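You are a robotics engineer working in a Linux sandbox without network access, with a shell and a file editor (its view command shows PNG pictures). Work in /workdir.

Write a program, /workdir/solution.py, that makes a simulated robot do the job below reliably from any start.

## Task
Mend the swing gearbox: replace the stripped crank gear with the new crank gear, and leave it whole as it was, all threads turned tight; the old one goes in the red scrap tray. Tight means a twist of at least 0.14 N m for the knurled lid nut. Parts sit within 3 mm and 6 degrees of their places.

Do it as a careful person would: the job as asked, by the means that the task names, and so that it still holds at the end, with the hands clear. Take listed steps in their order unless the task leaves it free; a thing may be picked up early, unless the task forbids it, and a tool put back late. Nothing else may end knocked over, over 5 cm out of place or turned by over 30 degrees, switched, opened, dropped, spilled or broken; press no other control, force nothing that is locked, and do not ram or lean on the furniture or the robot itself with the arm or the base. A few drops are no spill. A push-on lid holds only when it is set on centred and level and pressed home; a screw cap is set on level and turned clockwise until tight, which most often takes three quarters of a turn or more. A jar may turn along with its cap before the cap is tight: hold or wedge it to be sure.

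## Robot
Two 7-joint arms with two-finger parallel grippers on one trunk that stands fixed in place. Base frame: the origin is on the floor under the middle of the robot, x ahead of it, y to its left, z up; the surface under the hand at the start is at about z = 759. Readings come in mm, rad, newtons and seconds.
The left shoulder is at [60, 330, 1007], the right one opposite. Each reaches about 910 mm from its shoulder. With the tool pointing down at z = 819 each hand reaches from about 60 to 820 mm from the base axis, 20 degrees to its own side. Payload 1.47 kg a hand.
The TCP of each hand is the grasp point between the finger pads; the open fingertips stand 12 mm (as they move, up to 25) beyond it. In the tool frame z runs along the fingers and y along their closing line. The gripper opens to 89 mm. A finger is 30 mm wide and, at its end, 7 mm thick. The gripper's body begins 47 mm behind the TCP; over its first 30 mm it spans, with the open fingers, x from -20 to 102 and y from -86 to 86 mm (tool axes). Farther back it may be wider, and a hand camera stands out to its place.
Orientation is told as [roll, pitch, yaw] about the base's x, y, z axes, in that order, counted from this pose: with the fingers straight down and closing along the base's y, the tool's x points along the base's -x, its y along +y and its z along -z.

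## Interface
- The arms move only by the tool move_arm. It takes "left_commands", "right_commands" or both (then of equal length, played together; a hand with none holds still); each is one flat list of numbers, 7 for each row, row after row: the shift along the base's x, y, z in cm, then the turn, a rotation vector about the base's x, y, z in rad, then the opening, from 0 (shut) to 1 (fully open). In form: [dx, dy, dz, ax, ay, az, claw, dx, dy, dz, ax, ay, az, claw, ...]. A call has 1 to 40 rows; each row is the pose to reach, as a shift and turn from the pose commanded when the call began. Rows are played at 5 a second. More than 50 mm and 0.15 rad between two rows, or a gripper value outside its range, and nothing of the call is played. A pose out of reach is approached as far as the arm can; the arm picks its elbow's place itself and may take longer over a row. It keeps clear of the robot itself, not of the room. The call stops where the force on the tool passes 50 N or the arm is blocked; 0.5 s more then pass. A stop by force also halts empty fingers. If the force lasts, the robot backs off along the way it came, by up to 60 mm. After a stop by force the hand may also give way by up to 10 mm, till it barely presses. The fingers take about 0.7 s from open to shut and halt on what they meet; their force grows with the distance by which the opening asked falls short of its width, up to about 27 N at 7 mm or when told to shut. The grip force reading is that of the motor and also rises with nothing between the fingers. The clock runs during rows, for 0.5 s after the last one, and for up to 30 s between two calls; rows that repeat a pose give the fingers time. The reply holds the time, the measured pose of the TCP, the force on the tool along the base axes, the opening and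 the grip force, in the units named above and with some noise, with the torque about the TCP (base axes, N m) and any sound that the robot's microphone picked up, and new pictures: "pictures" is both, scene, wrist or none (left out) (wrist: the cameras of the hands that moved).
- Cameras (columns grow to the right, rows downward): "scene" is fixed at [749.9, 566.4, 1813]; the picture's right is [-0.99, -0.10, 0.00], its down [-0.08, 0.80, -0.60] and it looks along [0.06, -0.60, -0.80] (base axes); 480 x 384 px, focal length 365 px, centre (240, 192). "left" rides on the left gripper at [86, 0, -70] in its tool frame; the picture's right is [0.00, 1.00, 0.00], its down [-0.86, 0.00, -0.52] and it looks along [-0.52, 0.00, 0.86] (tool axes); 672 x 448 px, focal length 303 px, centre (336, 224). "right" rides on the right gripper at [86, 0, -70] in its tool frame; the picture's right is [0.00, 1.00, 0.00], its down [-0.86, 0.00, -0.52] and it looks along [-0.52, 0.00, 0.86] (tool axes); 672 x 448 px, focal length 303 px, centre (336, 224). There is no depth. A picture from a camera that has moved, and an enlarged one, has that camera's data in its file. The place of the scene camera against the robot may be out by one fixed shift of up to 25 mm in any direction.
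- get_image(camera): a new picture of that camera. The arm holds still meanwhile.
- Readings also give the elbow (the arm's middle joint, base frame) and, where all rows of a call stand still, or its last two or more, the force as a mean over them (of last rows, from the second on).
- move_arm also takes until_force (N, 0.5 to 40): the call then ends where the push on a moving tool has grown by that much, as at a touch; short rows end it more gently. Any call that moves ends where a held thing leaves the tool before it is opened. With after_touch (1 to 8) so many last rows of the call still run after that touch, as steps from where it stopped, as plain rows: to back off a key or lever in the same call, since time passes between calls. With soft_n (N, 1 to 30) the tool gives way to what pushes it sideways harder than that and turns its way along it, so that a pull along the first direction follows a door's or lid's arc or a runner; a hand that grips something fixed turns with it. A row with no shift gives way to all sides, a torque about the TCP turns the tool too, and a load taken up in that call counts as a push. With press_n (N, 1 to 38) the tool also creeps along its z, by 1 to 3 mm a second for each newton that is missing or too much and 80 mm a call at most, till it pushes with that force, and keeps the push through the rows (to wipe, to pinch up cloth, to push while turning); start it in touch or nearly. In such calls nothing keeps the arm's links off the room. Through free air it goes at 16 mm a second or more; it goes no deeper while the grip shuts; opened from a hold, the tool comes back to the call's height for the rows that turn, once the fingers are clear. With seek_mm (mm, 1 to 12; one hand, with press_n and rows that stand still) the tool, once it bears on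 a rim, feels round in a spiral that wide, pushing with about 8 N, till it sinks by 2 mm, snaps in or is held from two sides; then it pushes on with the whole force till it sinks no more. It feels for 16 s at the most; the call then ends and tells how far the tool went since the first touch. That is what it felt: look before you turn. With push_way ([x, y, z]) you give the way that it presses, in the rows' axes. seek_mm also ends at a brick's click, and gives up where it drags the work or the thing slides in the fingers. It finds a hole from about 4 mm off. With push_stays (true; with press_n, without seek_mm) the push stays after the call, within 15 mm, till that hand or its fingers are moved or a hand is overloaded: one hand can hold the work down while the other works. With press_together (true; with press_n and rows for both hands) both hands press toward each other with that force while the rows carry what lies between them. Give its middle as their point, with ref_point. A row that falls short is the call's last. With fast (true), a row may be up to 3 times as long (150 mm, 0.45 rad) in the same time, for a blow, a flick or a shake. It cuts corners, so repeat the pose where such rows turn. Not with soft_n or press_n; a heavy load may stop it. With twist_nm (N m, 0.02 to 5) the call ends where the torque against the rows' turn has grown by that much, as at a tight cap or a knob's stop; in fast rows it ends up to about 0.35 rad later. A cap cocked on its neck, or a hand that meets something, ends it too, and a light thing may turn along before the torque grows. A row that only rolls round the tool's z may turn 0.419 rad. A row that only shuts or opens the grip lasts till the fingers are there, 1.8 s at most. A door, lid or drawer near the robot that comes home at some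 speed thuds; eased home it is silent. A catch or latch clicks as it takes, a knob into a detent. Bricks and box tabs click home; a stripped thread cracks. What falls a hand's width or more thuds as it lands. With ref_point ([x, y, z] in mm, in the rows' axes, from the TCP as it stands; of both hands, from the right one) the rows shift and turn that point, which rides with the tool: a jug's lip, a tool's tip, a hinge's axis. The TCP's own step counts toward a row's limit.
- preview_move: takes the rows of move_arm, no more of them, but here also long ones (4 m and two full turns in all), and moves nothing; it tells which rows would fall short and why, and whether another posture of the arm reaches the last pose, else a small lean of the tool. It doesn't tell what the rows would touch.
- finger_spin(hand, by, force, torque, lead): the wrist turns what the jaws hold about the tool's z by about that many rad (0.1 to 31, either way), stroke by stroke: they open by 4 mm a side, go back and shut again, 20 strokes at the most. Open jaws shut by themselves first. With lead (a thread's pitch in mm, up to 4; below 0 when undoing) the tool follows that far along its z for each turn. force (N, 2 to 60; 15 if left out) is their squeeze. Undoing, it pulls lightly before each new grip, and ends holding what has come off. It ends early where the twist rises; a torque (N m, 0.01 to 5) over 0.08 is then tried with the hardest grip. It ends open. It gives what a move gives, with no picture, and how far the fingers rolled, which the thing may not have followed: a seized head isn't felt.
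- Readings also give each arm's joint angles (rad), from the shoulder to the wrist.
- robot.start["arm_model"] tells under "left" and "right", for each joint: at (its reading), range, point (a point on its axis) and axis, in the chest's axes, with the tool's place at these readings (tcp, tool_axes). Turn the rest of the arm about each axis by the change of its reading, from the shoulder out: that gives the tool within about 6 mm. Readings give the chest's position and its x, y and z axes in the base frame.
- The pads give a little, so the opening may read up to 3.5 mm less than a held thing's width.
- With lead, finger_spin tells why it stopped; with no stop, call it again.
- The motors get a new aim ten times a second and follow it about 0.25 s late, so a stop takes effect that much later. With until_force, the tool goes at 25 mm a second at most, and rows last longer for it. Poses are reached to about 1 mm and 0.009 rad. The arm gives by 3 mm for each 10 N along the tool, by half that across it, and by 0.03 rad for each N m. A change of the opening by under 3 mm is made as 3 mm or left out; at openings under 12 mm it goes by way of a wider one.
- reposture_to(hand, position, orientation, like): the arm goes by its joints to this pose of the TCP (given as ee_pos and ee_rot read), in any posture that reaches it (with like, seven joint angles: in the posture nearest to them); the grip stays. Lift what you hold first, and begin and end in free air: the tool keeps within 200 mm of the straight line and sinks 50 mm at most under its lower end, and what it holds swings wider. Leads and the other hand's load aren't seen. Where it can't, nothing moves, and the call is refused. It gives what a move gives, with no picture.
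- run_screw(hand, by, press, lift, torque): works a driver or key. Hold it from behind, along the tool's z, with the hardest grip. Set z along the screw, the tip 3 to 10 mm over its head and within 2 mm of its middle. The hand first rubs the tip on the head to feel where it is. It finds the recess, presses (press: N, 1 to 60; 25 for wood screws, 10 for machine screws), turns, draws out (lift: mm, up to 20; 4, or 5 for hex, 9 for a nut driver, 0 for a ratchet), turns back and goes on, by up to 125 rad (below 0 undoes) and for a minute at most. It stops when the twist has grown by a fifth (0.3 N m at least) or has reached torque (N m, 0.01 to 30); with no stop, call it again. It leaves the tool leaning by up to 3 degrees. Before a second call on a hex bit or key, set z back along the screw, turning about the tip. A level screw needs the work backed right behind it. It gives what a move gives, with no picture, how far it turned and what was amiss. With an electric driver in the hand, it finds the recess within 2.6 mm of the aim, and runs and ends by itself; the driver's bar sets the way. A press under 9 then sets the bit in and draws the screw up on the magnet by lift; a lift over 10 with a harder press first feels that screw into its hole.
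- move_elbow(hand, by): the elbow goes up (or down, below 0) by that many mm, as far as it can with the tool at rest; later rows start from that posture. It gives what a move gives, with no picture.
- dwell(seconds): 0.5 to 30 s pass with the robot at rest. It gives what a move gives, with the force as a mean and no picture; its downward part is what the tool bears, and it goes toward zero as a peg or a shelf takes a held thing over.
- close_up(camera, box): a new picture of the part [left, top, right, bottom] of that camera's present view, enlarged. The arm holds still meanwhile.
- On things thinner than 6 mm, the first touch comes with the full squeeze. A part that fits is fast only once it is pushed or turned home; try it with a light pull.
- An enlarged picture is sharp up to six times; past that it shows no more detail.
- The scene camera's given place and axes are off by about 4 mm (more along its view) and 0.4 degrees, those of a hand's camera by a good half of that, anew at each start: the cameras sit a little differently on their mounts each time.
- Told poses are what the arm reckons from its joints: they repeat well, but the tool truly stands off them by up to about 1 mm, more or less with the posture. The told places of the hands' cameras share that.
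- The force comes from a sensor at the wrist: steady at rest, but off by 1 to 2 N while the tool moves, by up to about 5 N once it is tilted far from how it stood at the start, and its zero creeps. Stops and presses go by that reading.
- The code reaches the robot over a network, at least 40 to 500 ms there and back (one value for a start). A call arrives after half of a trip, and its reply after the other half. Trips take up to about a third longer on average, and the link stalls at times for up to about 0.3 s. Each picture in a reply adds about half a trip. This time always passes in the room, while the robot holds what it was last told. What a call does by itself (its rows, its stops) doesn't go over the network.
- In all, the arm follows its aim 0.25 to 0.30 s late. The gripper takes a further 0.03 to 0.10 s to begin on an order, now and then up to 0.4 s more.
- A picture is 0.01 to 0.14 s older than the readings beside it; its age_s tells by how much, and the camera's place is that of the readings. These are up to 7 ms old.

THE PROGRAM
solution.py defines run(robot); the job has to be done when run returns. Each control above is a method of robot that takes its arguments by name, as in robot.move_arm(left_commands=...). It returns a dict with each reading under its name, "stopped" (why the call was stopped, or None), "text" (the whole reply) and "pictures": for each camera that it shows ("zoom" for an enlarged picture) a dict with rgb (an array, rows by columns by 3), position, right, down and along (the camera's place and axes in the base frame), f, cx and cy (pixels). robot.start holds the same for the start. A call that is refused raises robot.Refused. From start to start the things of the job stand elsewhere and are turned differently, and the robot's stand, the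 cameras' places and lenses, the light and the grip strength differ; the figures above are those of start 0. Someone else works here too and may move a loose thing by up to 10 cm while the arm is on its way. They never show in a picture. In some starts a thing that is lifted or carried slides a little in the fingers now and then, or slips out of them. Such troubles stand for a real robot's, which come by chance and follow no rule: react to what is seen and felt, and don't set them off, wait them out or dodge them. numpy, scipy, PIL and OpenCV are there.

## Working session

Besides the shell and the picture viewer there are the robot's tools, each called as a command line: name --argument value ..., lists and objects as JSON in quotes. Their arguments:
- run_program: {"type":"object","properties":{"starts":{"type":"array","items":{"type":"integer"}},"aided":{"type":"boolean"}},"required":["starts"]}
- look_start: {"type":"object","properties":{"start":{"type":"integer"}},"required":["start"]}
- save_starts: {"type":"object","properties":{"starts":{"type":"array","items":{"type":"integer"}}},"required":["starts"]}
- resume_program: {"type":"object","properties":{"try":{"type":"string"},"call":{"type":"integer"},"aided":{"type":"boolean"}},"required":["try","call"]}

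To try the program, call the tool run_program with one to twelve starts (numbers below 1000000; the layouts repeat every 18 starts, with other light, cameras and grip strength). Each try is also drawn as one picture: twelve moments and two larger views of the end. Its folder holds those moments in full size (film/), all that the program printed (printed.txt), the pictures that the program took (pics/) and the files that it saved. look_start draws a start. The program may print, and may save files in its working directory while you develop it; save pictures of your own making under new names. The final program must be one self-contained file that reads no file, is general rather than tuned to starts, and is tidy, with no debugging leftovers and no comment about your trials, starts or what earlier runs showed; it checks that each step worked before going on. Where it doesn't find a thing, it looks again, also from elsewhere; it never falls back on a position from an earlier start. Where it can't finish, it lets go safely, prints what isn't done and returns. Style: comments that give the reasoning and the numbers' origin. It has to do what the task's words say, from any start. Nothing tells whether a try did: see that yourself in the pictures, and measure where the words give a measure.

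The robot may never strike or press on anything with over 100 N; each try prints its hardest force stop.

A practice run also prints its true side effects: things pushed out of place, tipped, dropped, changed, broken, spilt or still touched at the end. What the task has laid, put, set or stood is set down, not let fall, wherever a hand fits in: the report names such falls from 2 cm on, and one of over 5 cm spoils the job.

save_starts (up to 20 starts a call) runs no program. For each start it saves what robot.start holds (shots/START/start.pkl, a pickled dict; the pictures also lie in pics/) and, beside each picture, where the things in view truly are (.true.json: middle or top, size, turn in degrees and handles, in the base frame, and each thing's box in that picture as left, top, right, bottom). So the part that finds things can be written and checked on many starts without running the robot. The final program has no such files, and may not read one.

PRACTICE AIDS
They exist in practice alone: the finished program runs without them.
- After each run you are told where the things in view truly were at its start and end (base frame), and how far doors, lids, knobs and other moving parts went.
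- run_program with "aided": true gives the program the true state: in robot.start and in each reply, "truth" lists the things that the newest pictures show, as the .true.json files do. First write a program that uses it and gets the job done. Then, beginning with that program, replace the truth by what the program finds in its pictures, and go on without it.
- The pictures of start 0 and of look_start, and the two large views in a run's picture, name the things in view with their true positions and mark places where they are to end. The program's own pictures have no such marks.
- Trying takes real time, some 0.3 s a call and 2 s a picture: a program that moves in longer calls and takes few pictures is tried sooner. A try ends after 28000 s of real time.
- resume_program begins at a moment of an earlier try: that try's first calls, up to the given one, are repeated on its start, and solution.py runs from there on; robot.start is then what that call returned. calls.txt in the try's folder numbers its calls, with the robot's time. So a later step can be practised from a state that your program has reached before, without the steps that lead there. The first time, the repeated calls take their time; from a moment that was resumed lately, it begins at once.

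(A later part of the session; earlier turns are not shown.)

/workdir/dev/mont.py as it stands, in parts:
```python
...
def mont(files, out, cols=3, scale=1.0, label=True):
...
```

```bash
cd /workdir; cat dev/aided2.py; cat dev/dv.py; cat dev/ds.py; cat dev/ev.py; cat dev/mont.py
```

```text
import numpy as np, cv2, pickle, time
from scipy.spatial.transform import Rotation as Rot
np.set_printoptions(suppress=True,precision=2,linewidth=200)
PI=np.pi
def log(*a):
    with open('log.txt','a') as f: print(*a,file=f)
class Lost(Exception): pass
class Arm:
    def __init__(s,robot,side):
        s.robot,s.side=robot,side; s.sign=1 if side=='left' else -1
        s.shoulder=np.array([60,330*s.sign]); s.take(robot.start); s.sync(); s.claw=1.0; s.held=None; s.n=0
    def take(s,r):
        s.r=r; s.pos=np.array(r[s.side+'_ee_pos']); s.rot=Rot.from_euler('xyz',r[s.side+'_ee_rot']); s.width=r[s.side+'_width']; s.force=np.array(r[s.side+'_ft_force'])
    def az(s,p): d=np.array(p[:2])-s.shoulder; return np.arctan2(d[1],d[0])
    def sync(s):
        s.aim=s.pos.copy(); s.aimR=s.rot
        y=s.rot.as_euler('xyz')[2]; g=s.az(s.pos)+s.sign*(PI+s.r[s.side+'_joint angles'][6])
        s.yaw=y+2*PI*np.round((g-y)/2/PI)
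    def near_yaw(s,y,p): return y+2*PI*np.round((s.az(p)+s.sign*PI-y)/2/PI)
    def go(s,p=None,yaw=None,w=None,step=45,hold=0,**k):
        p=s.aim if p is None else np.array(p,float); yaw=s.yaw if yaw is None else yaw
        if abs(yaw-s.yaw)>2.8:
            s.go((p+s.aim)/2,(yaw+s.yaw)/2,w,step); 
            return s.go(p,yaw,w,step,hold,**k)
        if w is not None: s.claw=min(1,w/88.7)
        R=Rot.from_euler('z',yaw); d=p-s.aim; rv=(R*s.aimR.inv()).as_rotvec()
        n=int(max(1,np.ceil(np.linalg.norm(d)/step),np.ceil(np.linalg.norm(rv)/0.145)))
        rows=[]
        for i in list(range(1,n+1))+[n]*hold: rows+=list(d*i/n/10)+list(rv*i/n)+[s.claw]
        s.take(s.robot.move_arm(**{s.side+'_commands':[float(x) for x in rows]},**k))
        s.aim,s.aimR,s.yaw=p,R,yaw
        if s.r['stopped'] or 'out of reach' in s.r['text'] or 'press_n' in k or 'soft_n' in k: s.sync()
        s.show(str(k or ''))
        if s.held and s.width<5: s.held=None; raise Lost()
    def show(s,tag=''):
        l=s.r;h=s.side
        extra=[x.split(';')[0][:110] for x in l['text'].split('\n') if not x.startswith(('left_','right_','chest','clock','left joints','right joints'))]
        log('t',l['clock'],h[0],s.pos,round(s.yaw,3),l[h+'_ee_rot'][:2],'F',s.force,'w',s.width,tag,extra or '')
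    def fine(s,p):
        s.go(p,hold=1)
        e=np.array(p)-s.pos
        if np.abs(e).max()>0.6: s.go(s.aim+0.7*e,hold=1)
    def pic(s,tag,P=None,zoom=4):
        if P is None:
            r=s.robot.get_image(camera=s.side); p=r['pictures'][s.side]
        else:
            T=s.rot.as_matrix()@np.diag([-1.,1,-1]); c=s.pos+T@[86,0,-70]; d=T.T@(np.array(P)-c)
            z=d@[-.5165,0,.8563]; u=336+303.2*d[1]/z; v=224+303.2*(d@[-.8563,0,-.5165])/z
            a,b=336/zoom,224/zoom; u=np.clip(u,a,672-a); v=np.clip(v,b,448-b)
            r=s.robot.close_up(camera=s.side,box=[int(u-a),int(v-b),int(u-a)+int(2*a),int(v-b)+int(2*b)]); p=r['pictures']['zoom']
        TR.update({o['name']:o for o in r.get('truth') or []})
        q=dict(p); q['png']=cv2.imencode('.jpg',q.pop('rgb')[:,:,::-1],[1,97])[1]
        PICS.append(dict(tag=tag,side=s.side,pic=q,pos=s.pos,rot=s.r[s.side+'_ee_rot'],width=s.width,truth=r.get('truth'),clock=s.r['clock']))
        return p
    def spin(s,**k):
        s.take(s.robot.finger_spin(hand=s.side,**k)); s.sync(); s.show('spin'); s.claw=0 if s.width<23 else s.width/88.7
TR={}; PICS=[]
NAMES=dict(knob='swing knob',nut='knurled lid nut',lid='gearbox lid',wheel='worm wheel',old='stripped crank gear',new='new crank gear')
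GRIP=dict(knob=(35,40),nut=(32,36),lid=(26,72),wheel=(42.5,28),old=(38,28),new=(38,28))
H=dict(knob=28,nut=20,lid=16,wheel=26,old=26,new=26)
SEAT=dict(knob=(21,-2,74),nut=(-37,0,72),lid=(0,0,56),wheel=(21,-2,40),old=(-6,-2,40),new=(-6,-2,40))
TIP=dict(knob=87,nut=81,lid=75,wheel=87,new=61)
def foot(n):
    o=TR[NAMES[n]]; return np.array([*o['centre'][:2],o['centre'][2]-H[n]/2])
def run(robot):
    try: job(robot)
    finally: pickle.dump(PICS,open('pics.pkl','wb'))
def job(robot):
    rng=np.random.default_rng(int(robot.start['pictures']['scene']['rgb'].sum()))
    TR.update({o['name']:o for o in robot.start['truth']})
    arms=[Arm(robot,'left'),Arm(robot,'right')]
    G=foot('lid')-[0,0,56]; gam=np.radians(TR['gearbox lid']['yaw']); z0=G[2]
    W=lambda q: G+Rot.from_euler('z',gam).apply(q)
    tray=np.array(TR['swing scrap']['top'])
    pts=[W(SEAT['knob']),W(SEAT['nut']),foot('new'),tray]
    a=min(arms,key=lambda a:max(np.linalg.norm(p[:2]-a.shoulder) for p in pts)); b=[x for x in arms if x is not a][0]
    log('ARM',a.side,[[int(np.linalg.norm(p[:2]-x.shoulder)) for p in pts] for x in arms],a.yaw)
    b.go([250,b.sign*420,1100],b.yaw,hold=1)
    psi=a.near_yaw(gam,G); Z=z0+140
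    def clamp(p):
        p=np.array(p,float); d=p[:2]-a.shoulder; r=np.sqrt(649**2-(p[2]-760)**2)+60
        p[:2]=a.shoulder+d*min(1,r/np.linalg.norm(d)); return p
    def survey(tag):
        for u in (-120,40): a.go(clamp(W([u,0,290])),psi,w=88.7,hold=2); a.pic(tag)
    survey('survey')
    for k in (2,1,0):
        a.go(W([-10,0,150]),psi-a.sign*k*PI/2,hold=2); a.pic('calib',W([0,0,72]),2)
    gu,gv=np.meshgrid(np.arange(-60,151,5.),np.arange(-40,66,5.)); gu,gv=gu.ravel(),gv.ravel()
    plate=W(np.stack([gu,gv,0*gu],1))[:,:2]; tall=plate[(gu>-50)&(gv>-30)&((gv<30)|(gu>45))]
    tu,tv=np.meshgrid(np.arange(-55,56,5.),np.arange(-45,46,5.))
    def disc(c,r):
        x,y=np.meshgrid(np.arange(-r,r+1,4.),np.arange(-r,r+1,4.)); k=np.hypot(x,y)<=r; return np.stack([x[k],y[k]],1)+c[:2]
    low={'plate':plate,'new':disc(foot('new'),20),'tray':tray[:2]+Rot.from_euler('z',np.radians(TR['red scrap tray']['yaw'])).apply(np.stack([tu.ravel(),tv.ravel(),0*tu.ravel()],1))[:,:2]}
    def gap(P,p,yaw,x0,x1,hy):
        d=P-p[:2]; x=-(d[:,0]*np.cos(yaw)+d[:,1]*np.sin(yaw)); y=-d[:,0]*np.sin(yaw)+d[:,1]*np.cos(yaw)
        return np.hypot(np.maximum(0,np.maximum(x0-x,x-x1)),np.maximum(0,abs(y)-hy)).min()
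    def clear(n,p,yaw):
        P=np.vstack([v for k,v in low.items() if k!=n and not (n=='old' and k=='tray')])
        hx,hy=(48,52) if n=='lid' else (19,34)
        return min(gap(P,p,yaw,-hx,hx,hy),gap(tall,p,yaw,-20,102,86))
    def yaws(p): return [y for y in psi+np.arange(-8,9)*PI/4 if abs(y-a.az(p)-a.sign*PI)<2.7]
    def spot(n):
        c=[]
        for u in range(-200,100,10):
            for v in range(-120,200,10):
                p=W([u,v,0])
                if np.linalg.norm(p[:2]-a.shoulder)>690: continue
                c+=[(np.hypot(u,v)+12*abs(y-psi),u,v,y) for y in yaws(p)]
        for _,u,v,y in sorted(c):
            p=W([u,v,0])
            if clear(n,p,y)>14: break
        low[n]=disc(p,56 if n=='lid' else 18); log('SPOT',n,u,v,y-psi); return p,y
    def inhand(n,tag):
        a.pic(tag+'_'+n,a.pos-[0,0,GRIP[n][0]-H[n]/2],1.7 if n=='lid' else 3.3)
        o=TR[NAMES[n]]; off=foot(n)-a.pos
        log('INHAND',n,tag,Rot.from_euler('z',-a.yaw).apply(off+[0,0,GRIP[n][0]]),'tilt',o['tilt'])
        return off
    def pick(n,f):
        for i in range(3):
            if n=='lid': y=a.near_yaw(np.radians(TR[NAMES[n]]['yaw']),f)
            elif f[2]>z0+30: y=psi
            else: y=max(yaws(f),key=lambda y:min(clear(n,f,y),14)-abs(y-psi))+(rng.uniform(-.2,.2) if n=='wheel' else 0)
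            a.go([a.aim[0],a.aim[1],Z]); a.go([f[0],f[1],Z],y,w=88.7,hold=1)
            a.go([f[0],f[1],min(Z,f[2]+GRIP[n][0]+55)],hold=1); a.pic('look_'+n,f+[0,0,H[n]/2],2 if n=='lid' else 3.3)
            g=foot(n)
            if np.linalg.norm(g-f)>=6 or not any(o['name']==NAMES[n] for o in PICS[-1]['truth']):
                a.go(clamp([f[0],f[1],z0+260]),hold=2); a.pic('wide'); g=foot(n)
            if np.linalg.norm(g-f)<6: break
            log('MOVED',n,f,g,TR[NAMES[n]]); f=g
        f=foot(n)
        if TR[NAMES[n]]['tilt']>4: log('TIPPED',TR[NAMES[n]]); raise Stop()
        a.go(f+[0,0,GRIP[n][0]+35],w=GRIP[n][1],hold=2)
        a.pic('near_'+n,f+[0,0,H[n]/2],1.7 if n=='lid' else 3.3)
        if np.linalg.norm(foot(n)-f)>4: log('MOVED late',n,f,foot(n)); return pick(n,foot(n))
        a.fine(f+[0,0,GRIP[n][0]])
        if n=='nut' and f[2]>z0+50:
            for i in range(4):
                a.spin(by=-30,lead=-0.8,force=30)
                if a.r['stopped']: break
        else: a.go(w=0,hold=4)
        a.held=n; inhand(n,'grip')
        if f[2]>z0+30: a.go(a.aim+[0,0,TIP.get(n,61)+8+z0-f[2]],step=6)
        a.go([a.aim[0],a.aim[1],Z]); 
    def put(n,p,y):
        a.go([p[0],p[1],Z],y,hold=1); off=inhand(n,'carry')
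        a.go(p-off+[0,0,12]); a.go(a.aim-[0,0,18],step=2,until_force=3); inhand(n,'down')
        a.held=None; a.go(w=GRIP[n][1],hold=2); a.go([a.aim[0],a.aim[1],Z])
    def fit(n):
        s=W(SEAT[n]); a.go([s[0],s[1],Z],psi,hold=1); off=inhand(n,'carry')
        a.fine(np.array([s[0],s[1],z0+TIP[n]+4])-off); off=inhand(n,'over')
        a.fine(np.array([s[0],s[1],z0+TIP[n]+4])-off)
        a.go(a.aim-[0,0,TIP[n]+4+z0-s[2]+3],step=2,until_force=3)
        if a.pos[2]+off[2]>s[2]+(5 if n=='nut' else 2) or n=='knob': a.go(hold=2,press_n=15 if n=='knob' else 6,seek_mm=3)
        if n=='nut':
            a.held=None
            for i in range(4):
                a.spin(by=30,lead=0.8,force=25,torque=0.22)
                if a.r['stopped']: break
        inhand(n,'seated'); log('SEAT',n,foot(n)-s)
        a.held=None; a.go(w=GRIP[n][1],hold=2); a.go([a.aim[0],a.aim[1],Z]); a.go(yaw=psi,w=88.7,hold=2); a.pic('check_'+n,s+[0,0,H[n]/2],2 if n=='lid' else 3.3)
        if np.abs(foot(n)-s).max()>2.5: log('BADSEAT',n,TR[NAMES[n]]); raise Stop()
    def retry(n,f,then):
        for i in range(3):
            try: pick(n,f); then(); return
            except Lost:
                log('LOST',n,a.pos-G); a.go([a.aim[0],a.aim[1],Z],w=88.7,hold=3); a.pic('lost_'+n); survey('lostwide_'+n); log('  NOW',foot(n)-G,TR[NAMES[n]]); f=foot(n)
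    park={n:spot(n) for n in ('lid','wheel','nut','knob')}
    p,y=park['lid']; a.go(p+[0,0,140],y,w=0,hold=1); a.go(p+[0,0,36],hold=1); a.go(a.aim-[0,0,20],step=2,until_force=2); a.go(hold=1); log('TOUCH',a.pos[2]-z0,a.force); a.go(p+[0,0,140],w=88.7)
    def scrap():
        t=tray
        for i in range(3):
            y=max(yaws(t),key=lambda y:min(gap(tall,t,y,-20,102,86),14)-abs(y-psi))
            a.go([t[0],t[1],Z],y,hold=1); a.pic('tray'); t2=np.array(TR['swing scrap']['top'])
            if np.linalg.norm(t2-t)<3: break
            log('MOVED tray',t,t2); t=t2
        put('old',t,y)
    try:
        for n in ('knob','nut','lid','wheel','old'):
            retry(n,W(SEAT[n]),scrap if n=='old' else lambda:put(n,*park[n]))
        park['new']=(foot('new'),0)
        survey('wide')
        for n in ('new','wheel','lid','nut','knob'): retry(n,park[n][0],lambda:fit(n))
        log('DONE')
    except Stop: pass
class Stop(Exception): pass
import sys; sys.path.insert(0,'dev')
from ds import *; from mont import mont
from vis import *
np.set_printoptions(suppress=True,precision=2,linewidth=200)
NAMES=dict(knob='swing knob',nut='knurled lid nut',lid='gearbox lid',wheel='worm wheel',old='stripped crank gear',new='new crank gear')
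I=Pose([0,0,0])
def tool(p): return Pose(p['pos'],Rot.from_euler('xyz',p['rot']).as_matrix()@np.diag([-1.,1,-1]))
def view(p,shift=np.zeros(3)): return View(p['pic'],tool(p),p['width'],shift)
def truth(p,n):
    o=[o for o in p['truth'] if o['name']==NAMES[n]]
    if not o: return None
    o=o[0]; return Pose(np.array(o['centre'])-[0,0,SH[n].height/2],turn([0,0,np.radians(o['yaw'])]))
def draw(v,shapes,pose,tag='',gam=.6):
    im=(255*(v.rgb[:,:,::-1]/255.)**gam).astype('u1').copy()
    for s,q in shapes:
        P,N,r=outline(s,pose*q,v)
        for x in v.project(P): cv2.circle(im,(int(round(x[0]*16)),int(round(x[1]*16))),18,(0,0,255),-1,cv2.LINE_AA,4)
    cv2.putText(im,tag,(4,22),0,0.7,(255,0,255),2); return im
RUNS=sorted(glob.glob('runs/02[34]_*'))
CAL=pickle.load(open('dev/cal2.pkl','rb'))
def crop(im,v,pose,r=30,size=480):
    c=v.project(pose([0,0,12])); h=r*v.f/np.linalg.norm(pose.p-v.eye); k=size/2/h
    return cv2.warpAffine(im,np.array([[k,0,size/2-k*c[0]],[0,k,size/2-k*c[1]]]),(size,size),flags=cv2.INTER_CUBIC)
def setup(d):
    P=load(d); C=[p for p in P if p['tag']=='survey']
    shift,s=calibrate(dict(C[0]['pic'],rgb=np.max([p['pic']['rgb'] for p in C],0)),tool(C[0])); white=bench_colour(C[0]['pic']['rgb'])
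    def vw(p): v=view(p,shift); v.white=white; return v
    return P,vw,shift,s,white
def tr(p,n):
    o=[o for o in p['truth'] if o['name']==NAMES[n]]; return o[0] if o else None
import pickle, cv2, numpy as np, glob
def load(d):
    P=pickle.load(open(d+'/pics.pkl','rb'))
    for p in P:
        p['pic']['rgb']=cv2.imdecode(p['pic'].pop('png'),1)[:,:,::-1].copy()
    return P
import sys,glob,re,numpy as np
for d in sorted(glob.glob('runs/%s_*'%sys.argv[1])):
    print('==',d)
    try: L=open(d+'/log.txt').read().split('\n')
    except: continue
    last={}
    for l in L:
        if l.startswith('INHAND'):
            w=l.split(); v=np.array([float(x) for x in re.search(r'\[(.*)\]',l)[1].split()]); t=float(w[-1])
            if w[2]=='grip': last[w[1]]=v
            elif np.abs(v-last[w[1]]).max()>2.2 or t>2: print(l,'from',last[w[1]])
        elif l.startswith(('MOVED','LOST','  NOW','TIPPED','BADSEAT','DONE')): print(l[:230])
        elif 'thud' in l or 'blocked' in l or 'passed' in l or 'left the tool' in l: print(l[:230])
import sys, cv2, numpy as np
def mont(files, out, cols=3, scale=1.0, label=True):
    ims=[cv2.imread(f) if isinstance(f,str) else f for f in files]
    h=max(i.shape[0] for i in ims); w=max(i.shape[1] for i in ims)
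    rows=(len(ims)+cols-1)//cols
    M=np.zeros((rows*h,cols*w,3),np.uint8)
    for k,i in enumerate(ims):
        i=i.copy()
        if label and isinstance(files[k],str): cv2.putText(i,files[k][-34:],(4,16),0,0.5,(0,255,255),1)
        M[(k//cols)*h:(k//cols)*h+i.shape[0],(k%cols)*w:(k%cols)*w+i.shape[1]]=i
    if scale!=1: M=cv2.resize(M,None,fx=scale,fy=scale,interpolation=cv2.INTER_AREA if scale<1 else cv2.INTER_CUBIC)
    cv2.imwrite(out,M)
if __name__=='__main__':
    mont(sys.argv[4:],sys.argv[1],int(sys.argv[2]),float(sys.argv[3]))
```

```bash
cd /workdir; ls runs | tr '\n' ' '; echo; cat dev/drop.py | sed -n 150,197p; cat shots/0/pics/000_scene.true.json | head -c 5000
```

```text
002_start0 003_start0 004_start0 005_start0 006_start0 007_start0 008_start0 009_start0 010_start0 011_start0 012_start0 013_start0 014_start0 015_start0 016_start0 017_start0 018_start0 019_start0 020_start0 021_start0 021_start2 021_start4 021_start5 022_start0 022_start2 022_start4 022_start5 023_start0 023_start1 023_start3 023_start4 023_start6 023_start7 024_start10 024_start11 024_start12 024_start13 024_start14 024_start15 024_start16 024_start17 024_start20 024_start23 024_start8 024_start9 025_start21 025_start32 025_start34 025_start35 025_start38 025_start39 025_start41 025_start46 
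        a.fine(np.array([s[0],s[1],z0+TIP[n]+4])-off); off=inhand(n,'over')
        a.fine(np.array([s[0],s[1],z0+TIP[n]+4])-off)
        a.go(a.aim-[0,0,TIP[n]+4+z0-s[2]+3],step=2,until_force=3)
        if a.pos[2]+off[2]>s[2]+(5 if n=='nut' else 2) or n=='knob': a.go(hold=2,press_n=15 if n=='knob' else 6,seek_mm=3)
        if n=='nut':
            a.held=None
            for i in range(4):
                a.spin(by=30,lead=0.8,force=25,torque=0.22)
                if a.r['stopped']: break
        inhand(n,'seated'); log('SEAT',n,foot(n)-s)
        a.held=None; a.go(w=GRIP[n][1],hold=2); a.go([a.aim[0],a.aim[1],Z]); a.go(yaw=psi,w=88.7,hold=2); a.pic('check_'+n,s+[0,0,H[n]/2],2 if n=='lid' else 3.3)
        if np.abs(foot(n)-s).max()>2.5: log('BADSEAT',n,TR[NAMES[n]]); raise Stop()
    def retry(n,f,then):
        for i in range(3):
            try: pick(n,f); then(); return
            except Lost:
                log('LOST',n,a.pos-G); a.go([a.aim[0],a.aim[1],Z],w=88.7,hold=3); a.pic('lost_'+n); survey('lostwide_'+n); log('  NOW',foot(n)-G,TR[NAMES[n]]); f=foot(n)
    def record(n):
        a.go([a.aim[0],a.aim[1],Z+30],w=88.7,hold=4); survey('fell_'+n)
        c=np.array(TR[NAMES[n]]['centre']); log('FELL',n,Rot.from_euler('z',-gam).apply(c-G),TR[NAMES[n]]['tilt'])
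        if c[2]<z0-20: return
        Y=yaws(c)
        for y in Y[::-2][:3] if a.sign>0 else Y[::2][:3][::-1]:
            a.go(clamp([c[0],c[1],z0+150]),y,hold=2); a.pic('lying_'+n,c,1.7 if n=='lid' else 3.3)
    forced=int(robot.start['pictures']['scene']['rgb'].sum())%2
    log('FORCED',forced)
    try:
        for n in ('knob','nut','lid','wheel','old','new'):
            f=foot(n)
            try:
                pick(n,f)
                if forced or n=='new':
                    p,y=spot(n); a.go(p+[0,0,140],y); a.go(p+[0,0,rng.uniform(80,110)])
                    ang=rng.uniform(.7,1.5 if n in('lid','old','new') else 1.1); ax=Rot.from_euler('z',a.yaw).apply([0,1,0])*ang
                    rows=[]
                    for i in list(range(1,12))+[11]*4: rows+=[0,0,0,*(ax*i/11),0 if len(rows)<90 else .9]
                    a.take(robot.move_arm(**{a.side+'_commands':[float(x) for x in rows]})); a.sync(); a.held=None; a.claw=.9
                    a.go(a.aim+[0,0,60],y)
                else:
                    ang=rng.uniform(PI/2,3*PI/2); d=rng.uniform(25,80)+(25 if n=='lid' else 0)
                    a.go(f*[1,1,0]+Rot.from_euler('z',gam).apply([d*np.cos(ang),d*np.sin(ang),z0+95+GRIP[n][0]]))
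                    a.held=None; a.go(w=GRIP[n][1]+10,hold=3)
            except Lost: log('LOST',n)
            record(n); low[n]=disc(np.array(TR[NAMES[n]]['centre']),56 if n=='lid' else 20)
            q=Rot.from_euler('z',-gam).apply(np.array(TR[NAMES[n]]['centre'])-G)
            if q[2]>40: break
    except Stop: pass
class Stop(Exception): pass
{"time_s": 0.0, "things": [{"name": "new crank gear", "centre": [647.0, 138.0, 772.0], "size": [38.0, 38.0, 26.0], "yaw": 40.0, "tilt": 0, "foot_top_z": [759.0, 785.0], "box": [281, 278, 295, 292]}, {"name": "gearbox lid", "centre": [610.0, -42.0, 823.0], "size": [96.0, 56.0, 16.0], "yaw": -90.0, "tilt": 0, "foot_top_z": [815.0, 831.0], "box": [294, 210, 313, 240]}, {"name": "knurled lid nut", "centre": [610.0, -5.0, 841.0], "size": [21.0, 21.0, 20.0], "yaw": -90.0, "tilt": 0, "foot_top_z": [831.0, 851.0], "box": [300, 227, 308, 235]}, {"name": "swing knob", "centre": [608.0, -63.0, 847.0], "size": [22.0, 22.0, 28.0], "yaw": -90.0, "tilt": 0, "foot_top_z": [833.0, 861.0], "box": [302, 210, 309, 219]}, {"name": "swing scrap", "top": [505.0, 47.0, 763.0], "size": [104.0, 84.0], "yaw": -92.0}, {"name": "red scrap tray", "centre": [505.0, 47.0, 771.0], "size": [110.0, 90.0, 25.0], "yaw": -92.0, "tilt": 0, "foot_top_z": [759.0, 784.0], "box": [320, 242, 351, 280]}]}
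```

View /workdir/start0/pics/000_scene.png

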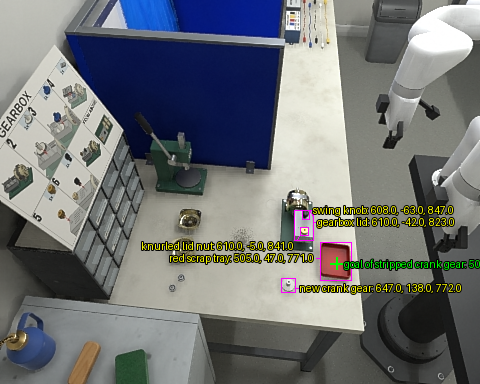

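```bash
cd /workdir; python3 -c "
import sys; sys.path.insert(0,'dev')
from mont import mont
mont(['shots/%d/pics/000_scene.png'%i for i in range(18)],'v/a.png',5,0.8)
mont(['shots/%d/pics/000_%s.png'%(i,s) for i in range(18) for s in ('left','right')],'v/b.png',6,0.48)
"
```

```text
(no output)
```

View /workdir/v/a.png

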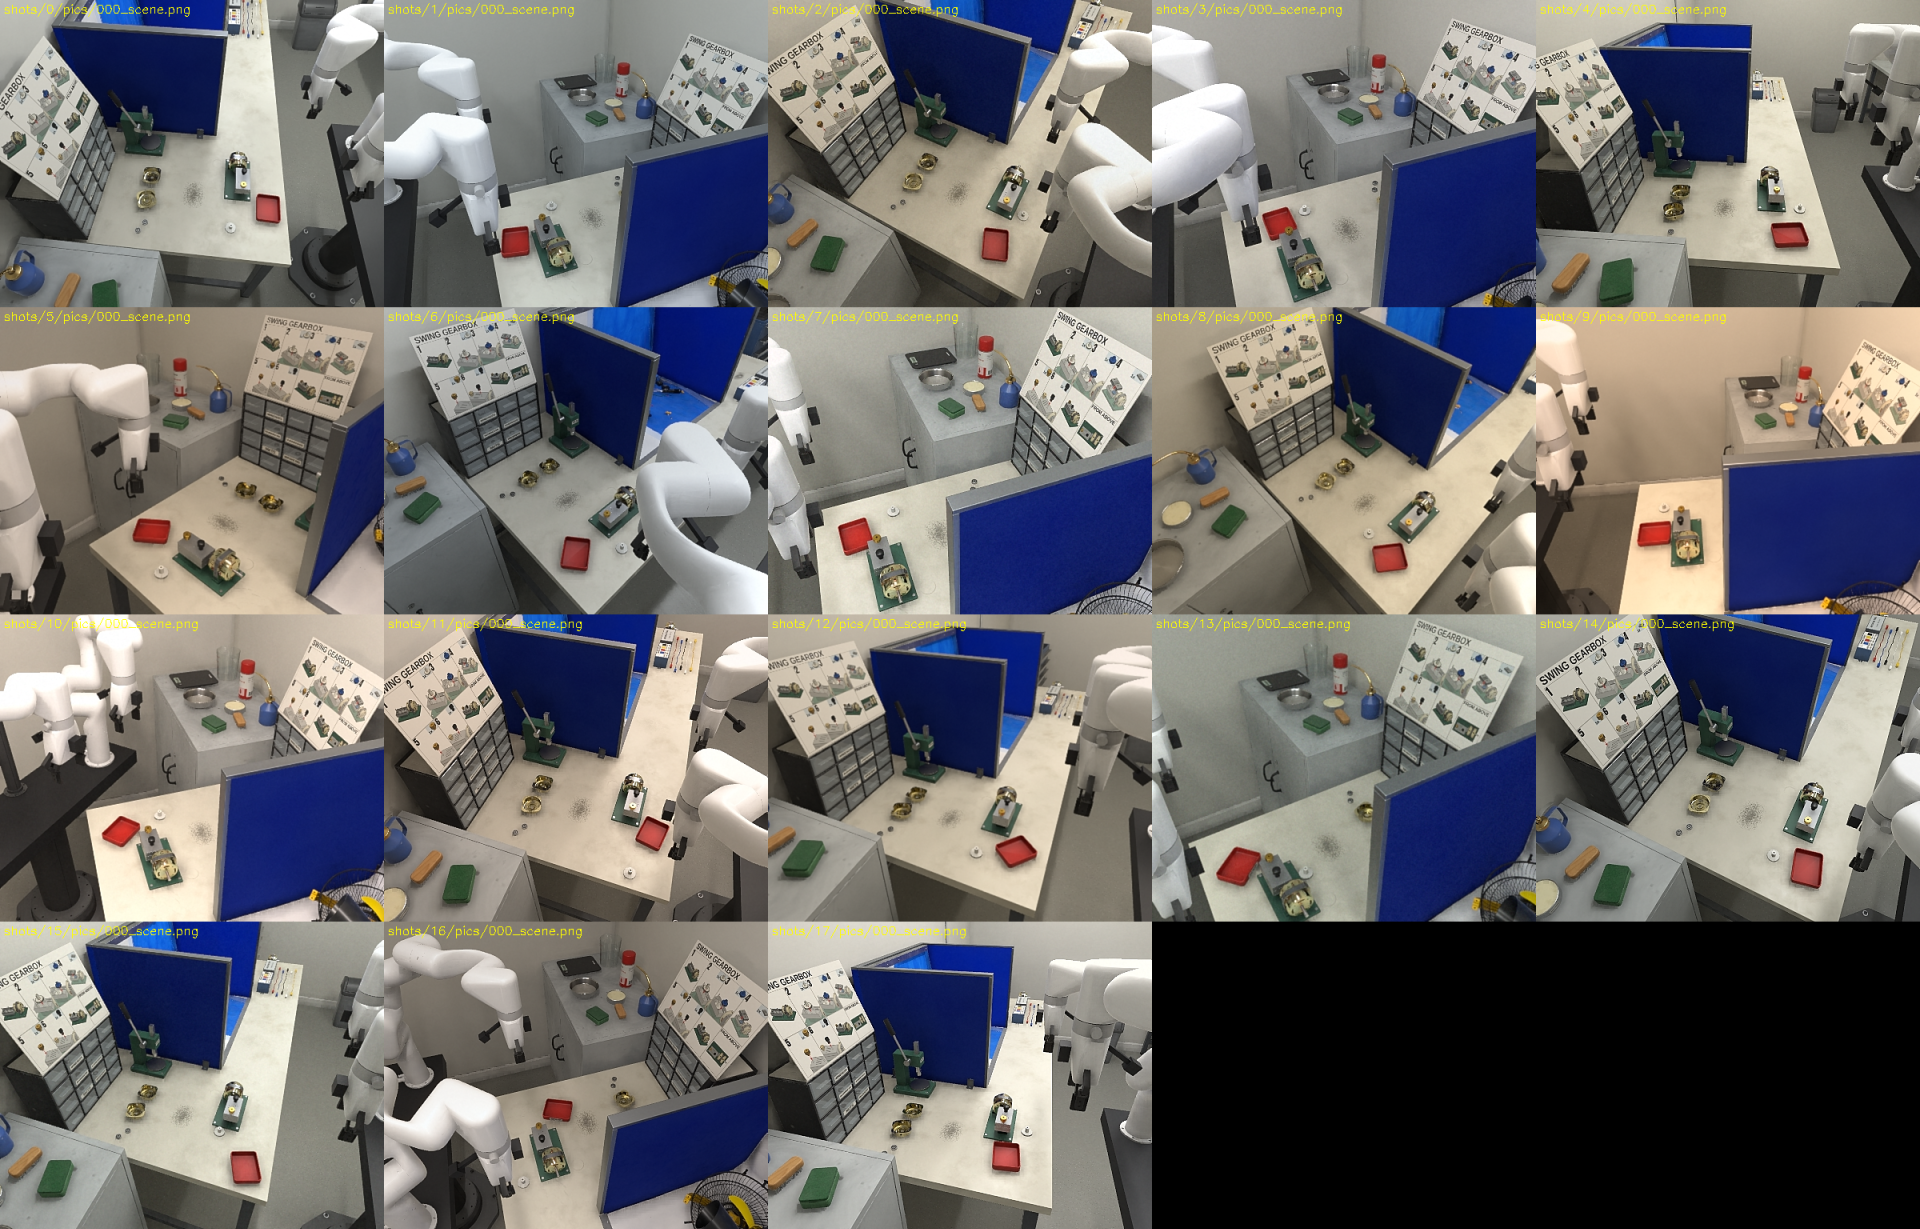

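View /workdir/v/b.png

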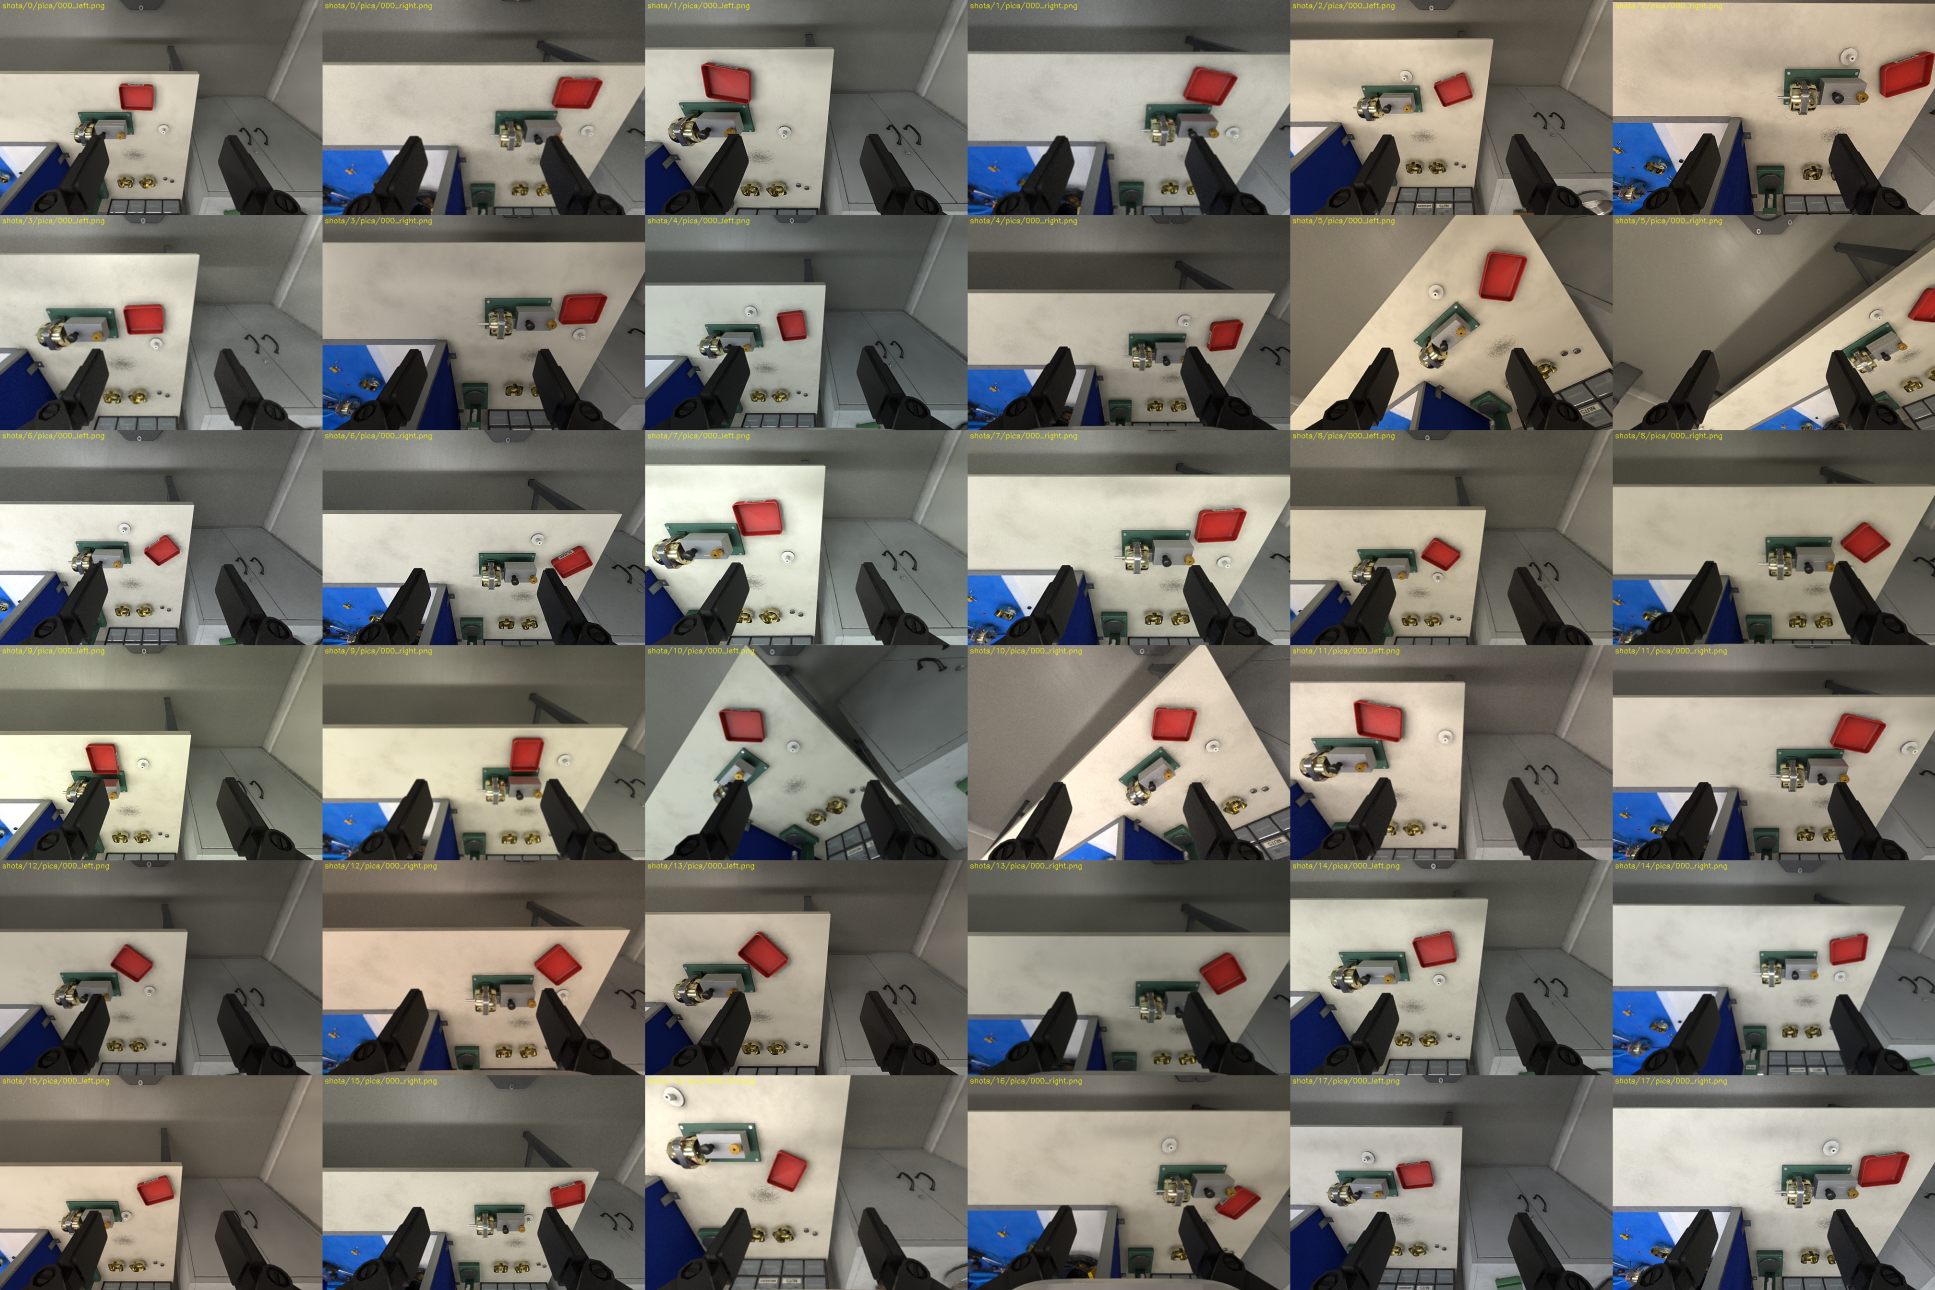

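```bash
cd /workdir; python3 dev/ev.py '02[34]' | cut -c1-210 | grep -v '^DONE' | head -90; grep -n spin runs/024_start8/calls.txt | cut -c1-200; grep spin runs/024_start8/log.txt | cut -c1-400
```

```text
== runs/023_start0
== runs/023_start1
MOVED new [674.  16. 759.] [737. -33. 759.] {'name': 'new crank gear', 'centre': [737.0, -33.0, 772.0], 'size': [38.0, 38.0, 26.0], 'yaw': -145.0, 'tilt': 0, 'foot_top_z': [759.0, 785.0]}
LOST new [104.1 109.6  99.3]
  NOW [127. 109.   0.] {'name': 'new crank gear', 'centre': [737.0, -33.0, 772.0], 'size': [38.0, 38.0, 26.0], 'yaw': -145.0, 'tilt': 0, 'foot_top_z': [759.0, 785.0]}
LOST new [109.3  92.6 108.4]
  NOW [127. 109.   0.] {'name': 'new crank gear', 'centre': [737.0, -33.0, 772.0], 'size': [38.0, 38.0, 26.0], 'yaw': -145.0, 'tilt': 0, 'foot_top_z': [759.0, 785.0]}
LOST new [109.3  92.6 101.6]
  NOW [127. 109.   0.] {'name': 'new crank gear', 'centre': [737.0, -33.0, 772.0], 'size': [38.0, 38.0, 26.0], 'yaw': -145.0, 'tilt': 0, 'foot_top_z': [759.0, 785.0]}
== runs/023_start3
== runs/023_start4
== runs/023_start6
MOVED late wheel [671.  59. 759.] [729.  -2. 759.]
LOST wheel [ 93.8  62.5 121.3]
  NOW [119.  40.   0.] {'name': 'worm wheel', 'centre': [729.0, -2.0, 772.0], 'size': [30.0, 30.0, 26.0], 'yaw': -90.0, 'tilt': 0, 'foot_top_z': [759.0, 785.0]}
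LOST wheel [ 79.7  33.9 120.7]
  NOW [119.  40.   0.] {'name': 'worm wheel', 'centre': [729.0, -2.0, 772.0], 'size': [30.0, 30.0, 26.0], 'yaw': -90.0, 'tilt': 0, 'foot_top_z': [759.0, 785.0]}
LOST wheel [ 78.9  31.7 115.1]
  NOW [119.  40.   0.] {'name': 'worm wheel', 'centre': [729.0, -2.0, 772.0], 'size': [30.0, 30.0, 26.0], 'yaw': -90.0, 'tilt': 0, 'foot_top_z': [759.0, 785.0]}
== runs/023_start7
INHAND lid carry [ 0.8 -0.7 -2.6] tilt 0 from [0.2 1.  0.4]
INHAND lid down [-0.1 -0.3 -2.5] tilt 0 from [0.2 1.  0.4]
MOVED late new [633. 100. 759.] [663. 141. 759.]
t 362.1 l [449.3 -91.8 899.1] 0.006 [0.002, -0.002] F [-0.3  0.  -0.3] w 0.0  ['stopped in row 3 (left hand): the held thing left the tool']
LOST lid [-110.7    0.2  140.1]
  NOW [-108.    4.    0.] {'name': 'gearbox lid', 'centre': [452.0, -88.0, 767.0], 'size': [96.0, 56.0, 16.0], 'yaw': 14.0, 'tilt': 0, 'foot_top_z': [759.0, 775.0]}
== runs/024_start10
== runs/024_start11
== runs/024_start12
== runs/024_start13
MOVED wheel [660.   8. 759.] [732.  74. 759.] {'name': 'worm wheel', 'centre': [732.0, 74.0, 772.0], 'size': [30.0, 30.0, 26.0], 'yaw': -90.0, 'tilt': 0, 'foot_top_z': [759.0, 785.0]}
LOST wheel [ 64.1 121.4 139.5]
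  NOW [122. 166.   0.] {'name': 'worm wheel', 'centre': [732.0, 74.0, 772.0], 'size': [30.0, 30.0, 26.0], 'yaw': -90.0, 'tilt': 0, 'foot_top_z': [759.0, 785.0]}
LOST wheel [ 77.2  95.8 139.4]
  NOW [122. 166.   0.] {'name': 'worm wheel', 'centre': [732.0, 74.0, 772.0], 'size': [30.0, 30.0, 26.0], 'yaw': -90.0, 'tilt': 0, 'foot_top_z': [759.0, 785.0]}
LOST wheel [ 76.5  95.5 138.8]
  NOW [122. 166.   0.] {'name': 'worm wheel', 'centre': [732.0, 74.0, 772.0], 'size': [30.0, 30.0, 26.0], 'yaw': -90.0, 'tilt': 0, 'foot_top_z': [759.0, 785.0]}
== runs/024_start14
t 204.6 l [ 429.8 -161.8  898.6] -0.002 [-0.002, -0.002] F [ 0.4 -0.4 -0.4] w 0.0  ['heard: thud', 'stopped in row 20 (left hand): the held thing left the tool']
LOST nut [-80.2 -69.8 139.6]
  NOW [-80. -71.   0.] {'name': 'knurled lid nut', 'centre': [430.0, -163.0, 769.0], 'size': [21.0, 21.0, 20.0], 'yaw': 0.0, 'tilt': 0, 'foot_top_z': [759.0, 779.0]}
INHAND nut carry [ 0.1 -0.5 -2.9] tilt 0 from [ 0.3 -0.5  0.1]
INHAND nut over [ 0.  -0.4 -3.2] tilt 0 from [ 0.3 -0.5  0.1]
INHAND nut seated [ 0.53 -0.06 -2.2 ] tilt 0 from [ 0.3 -0.5  0.1]
== runs/024_start15
MOVED knob [540. 108. 759.] [526. 116. 759.] {'name': 'swing knob', 'centre': [526.0, 116.0, 773.0], 'size': [22.0, 22.0, 28.0], 'yaw': 40.0, 'tilt': 75, 'foot_top_z': [756.0, 791.0]}
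TIPPED {'name': 'swing knob', 'centre': [526.0, 116.0, 773.0], 'size': [22.0, 22.0, 28.0], 'yaw': 40.0, 'tilt': 75, 'foot_top_z': [756.0, 791.0]}
== runs/024_start16
== runs/024_start17
== runs/024_start20
t 196.4 l [505.3  -1.9 899. ] 5.298 [0.0, 0.0] F [ 0.   0.6 -0.9] w 0.0  ['heard: thud', 'stopped in row 1 (left hand): the held thing left the tool']
LOST nut [ -4.7  40.1 140. ]
  NOW [ 68. 132.   1.] {'name': 'knurled lid nut', 'centre': [578.0, 90.0, 770.0], 'size': [21.0, 21.0, 20.0], 'yaw': 75.0, 'tilt': 90, 'foot_top_z': [756.0, 785.0]}
TIPPED {'name': 'knurled lid nut', 'centre': [578.0, 90.0, 770.0], 'size': [21.0, 21.0, 20.0], 'yaw': 75.0, 'tilt': 90, 'foot_top_z': [756.0, 785.0]}
== runs/024_start23
t 210.8 l [566.8 436.7 899.8] 5.503 [0.002, -0.002] F [-0.8  0.  -0.4] w 13.6  ['stopped in row 1 (left hand): the held thing left the tool']
t 211.7 l [573.8 442.7 899.5] 5.501 [0.002, -0.002] F [-0.5 -0.1 -0.1] w 0.0  ['stopped in row 1 (left hand): the held thing left the tool']
LOST lid [  6.8   5.7 140.5]
  NOW [-21.  -3.  58.] {'name': 'gearbox lid', 'centre': [546.0, 434.0, 825.0], 'size': [96.0, 56.0, 16.0], 'yaw': -49.0, 'tilt': 41, 'foot_top_z': [794.0, 856.0]}
TIPPED {'name': 'gearbox lid', 'centre': [546.0, 434.0, 825.0], 'size': [96.0, 56.0, 16.0], 'yaw': -49.0, 'tilt': 41, 'foot_top_z': [794.0, 856.0]}
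== runs/024_start8
== runs/024_start9
INHAND nut down [ 0.4 -0.   3.9] tilt 3 from [ 0.79  0.14 -0.2 ]
INHAND lid down [-0.1 -0.6  8. ] tilt 1 from [-0.5  0.7  0. ]
INHAND old carry [0.6 0.3 4.1] tilt 0 from [ 0.1 -0.  -0.4]
INHAND old down [0.6 0.6 3.5] tilt 0 from [ 0.1 -0.  -0.4]
MOVED lid [540. 108. 759.] [544. 112. 794.] {'name': 'gearbox lid', 'centre': [544.0, 112.0, 802.0], 'size': [96.0, 56.0, 16.0], 'yaw': 90.0, 'tilt': 0, 'foot_top_z': [794.0, 810.0]}
MOVED nut [540. 108. 759.] [546. 112. 787.] {'name': 'knurled lid nut', 'centre': [546.0, 112.0, 797.0], 'size': [21.0, 21.0, 20.0], 'yaw': 91.0, 'tilt': 0, 'foot_top_z': [787.0, 807.0]}
MOVED knob [540. 108. 759.] [546. 112. 759.] {'name': 'swing knob', 'centre': [546.0, 112.0, 773.0], 'size': [22.0, 22.0, 28.0], 'yaw': 91.0, 'tilt': 0, 'foot_top_z': [759.0, 787.0]}
47:47 148.5 s finger_spin
48:48 192.9 s finger_spin
210:210 454.5 s finger_spin
211:211 488.8 s finger_spin
t 148.5 l [609.7  -4.9 864.7] 5.578 [-0.004, 0.002] F [-0.1  0.5 -0.2] w 32.4 spin ['fingers rolled: -16.581', 'strokes: 6']
t 192.9 l [610.   -5.5 871.2] 5.576 [-0.007, -0.003] F [ 0.   0.5 -0.7] w 21.3 spin ['fingers rolled: -9.425', 'strokes: 4', 'stopped: it has come off its thread and is still held']
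t 454.5 l [609.8  -5.2 864.5] -0.534 [0.001, -0.019] F [ 0.2  0.9 -0.7] w 32.4 spin ['fingers rolled: 20.944', 'strokes: 7']
t 488.8 l [609.6  -4.6 863.4] 2.07 [-0.001, 0.01] F [ 0.3  0.7 -0.7] w 32.4 spin ['fingers rolled: 4.485', 'strokes: 4', 'stopped: the twist at the wrist rose to the torque asked for']
```

```bash
cd /workdir; cat > solution.py <<'EOF'
import numpy as np
def log(*a):
    with open('log.txt','a') as f: print(*a,file=f)
def ex(r): return [x[:200] for x in r['text'].split('\n') if not x.startswith(('left_','right_','chest','clock','left joints','right joints'))]
def run(robot):
    log(robot.start['text'])
    r=robot.move_arm(left_commands=[0,0,0,0,0,0,0]*6); log('closed',r['left_moment'],r['left_width'],r['left_finger_force'])
    for i in range(14):
        r=robot.move_arm(left_commands=[0,0,0,0,0,0.012,0]*3); log(i,r['left_moment'],r['left_ee_rot'],ex(r))
    for t in (0.22,0.3,0.4,0.6,1.0):
        r=robot.finger_spin(hand='left',by=8,lead=0.8,force=25,torque=t); log(t,r['left_moment'],r['left_ee_pos'],ex(r))
        r=robot.move_arm(left_commands=[0,0,0,0,0,0,0]*6); m=[r['left_moment'][2]]
        for i in range(8):
            r=robot.move_arm(left_commands=[0,0,0,0,0,0.012,0]*2); m.append(r['left_moment'][2])
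        log('  undo',m)
    r=robot.move_arm(left_commands=[0,0,0,0,0,0,1]*4+[0,0,3,0,0,0,1,0,0,6,0,0,0,1])
    for rows in ([0,0,-5,0,0,0,1],[20,0,-5,0,0,0,1],[15,0,-10,0,-0.5,0,1],[0,0,0,0,0,2,1,0,0,0,0,0,4,1],[0,0,0,0,0,-2,1,0,0,0,0,0,-4,1],[-5,0,-10,0,-1.1,0,1],[0,0,-10,0,1.1,0,1]):
        r=robot.preview_move(left_commands=rows); log(rows,{k:v for k,v in r.items() if k!='pictures'})
EOF
```

```text
(no output)
```

resume_program --try "024_start8" --call 211 --aided true

```text
start 8: the program ran to its end; ended at 692 s after 73 calls; force stops 0; side effects: none; picture: runs/026_start8/film.png
truly, at the start (base frame, mm): new crank gear middle [699.0, 95.0, 772.0], turned -138.0 degrees; gearbox lid middle [610.0, -42.0, 823.0], turned -90.0 degrees; knurled lid nut middle [610.0, -5.0, 841.0], turned -90.0 degrees; swing knob middle [608.0, -63.0, 847.0], turned -90.0 degrees; swing scrap top [586.0, 112.0, 763.0], turned 53.0 degrees; red scrap tray middle [586.0, 112.0, 771.0], turned 53.0 degrees
truly, at the end (base frame, mm): new crank gear middle [608.0, -36.0, 812.0], turned -137.0 degrees; gearbox lid middle [610.0, -42.0, 823.0], turned -90.0 degrees; knurled lid nut middle [610.0, -5.0, 841.0], turned -119.0 degrees; swing knob middle [491.0, 148.0, 773.0], turned -90.0 degrees; stripped crank gear middle [587.0, 112.0, 776.0], turned -90.0 degrees; swing scrap top [586.0, 112.0, 763.0], turned 53.0 degrees; red scrap tray middle [586.0, 112.0, 771.0], turned 53.0 degrees; bare end shield middle [980.0, -50.0, 771.0], turned -90.0 degrees; bare end shield middle [980.0, 60.0, 771.0], turned -70.0 degrees; new ball bearing middle [970.0, 150.0, 762.0], turned -90.0 degrees
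truly, parts that move: press ram slides from 0 (shut) to 44 (open) mm: -0 at the start, -0 to -0 on the way, -0 at the end
```

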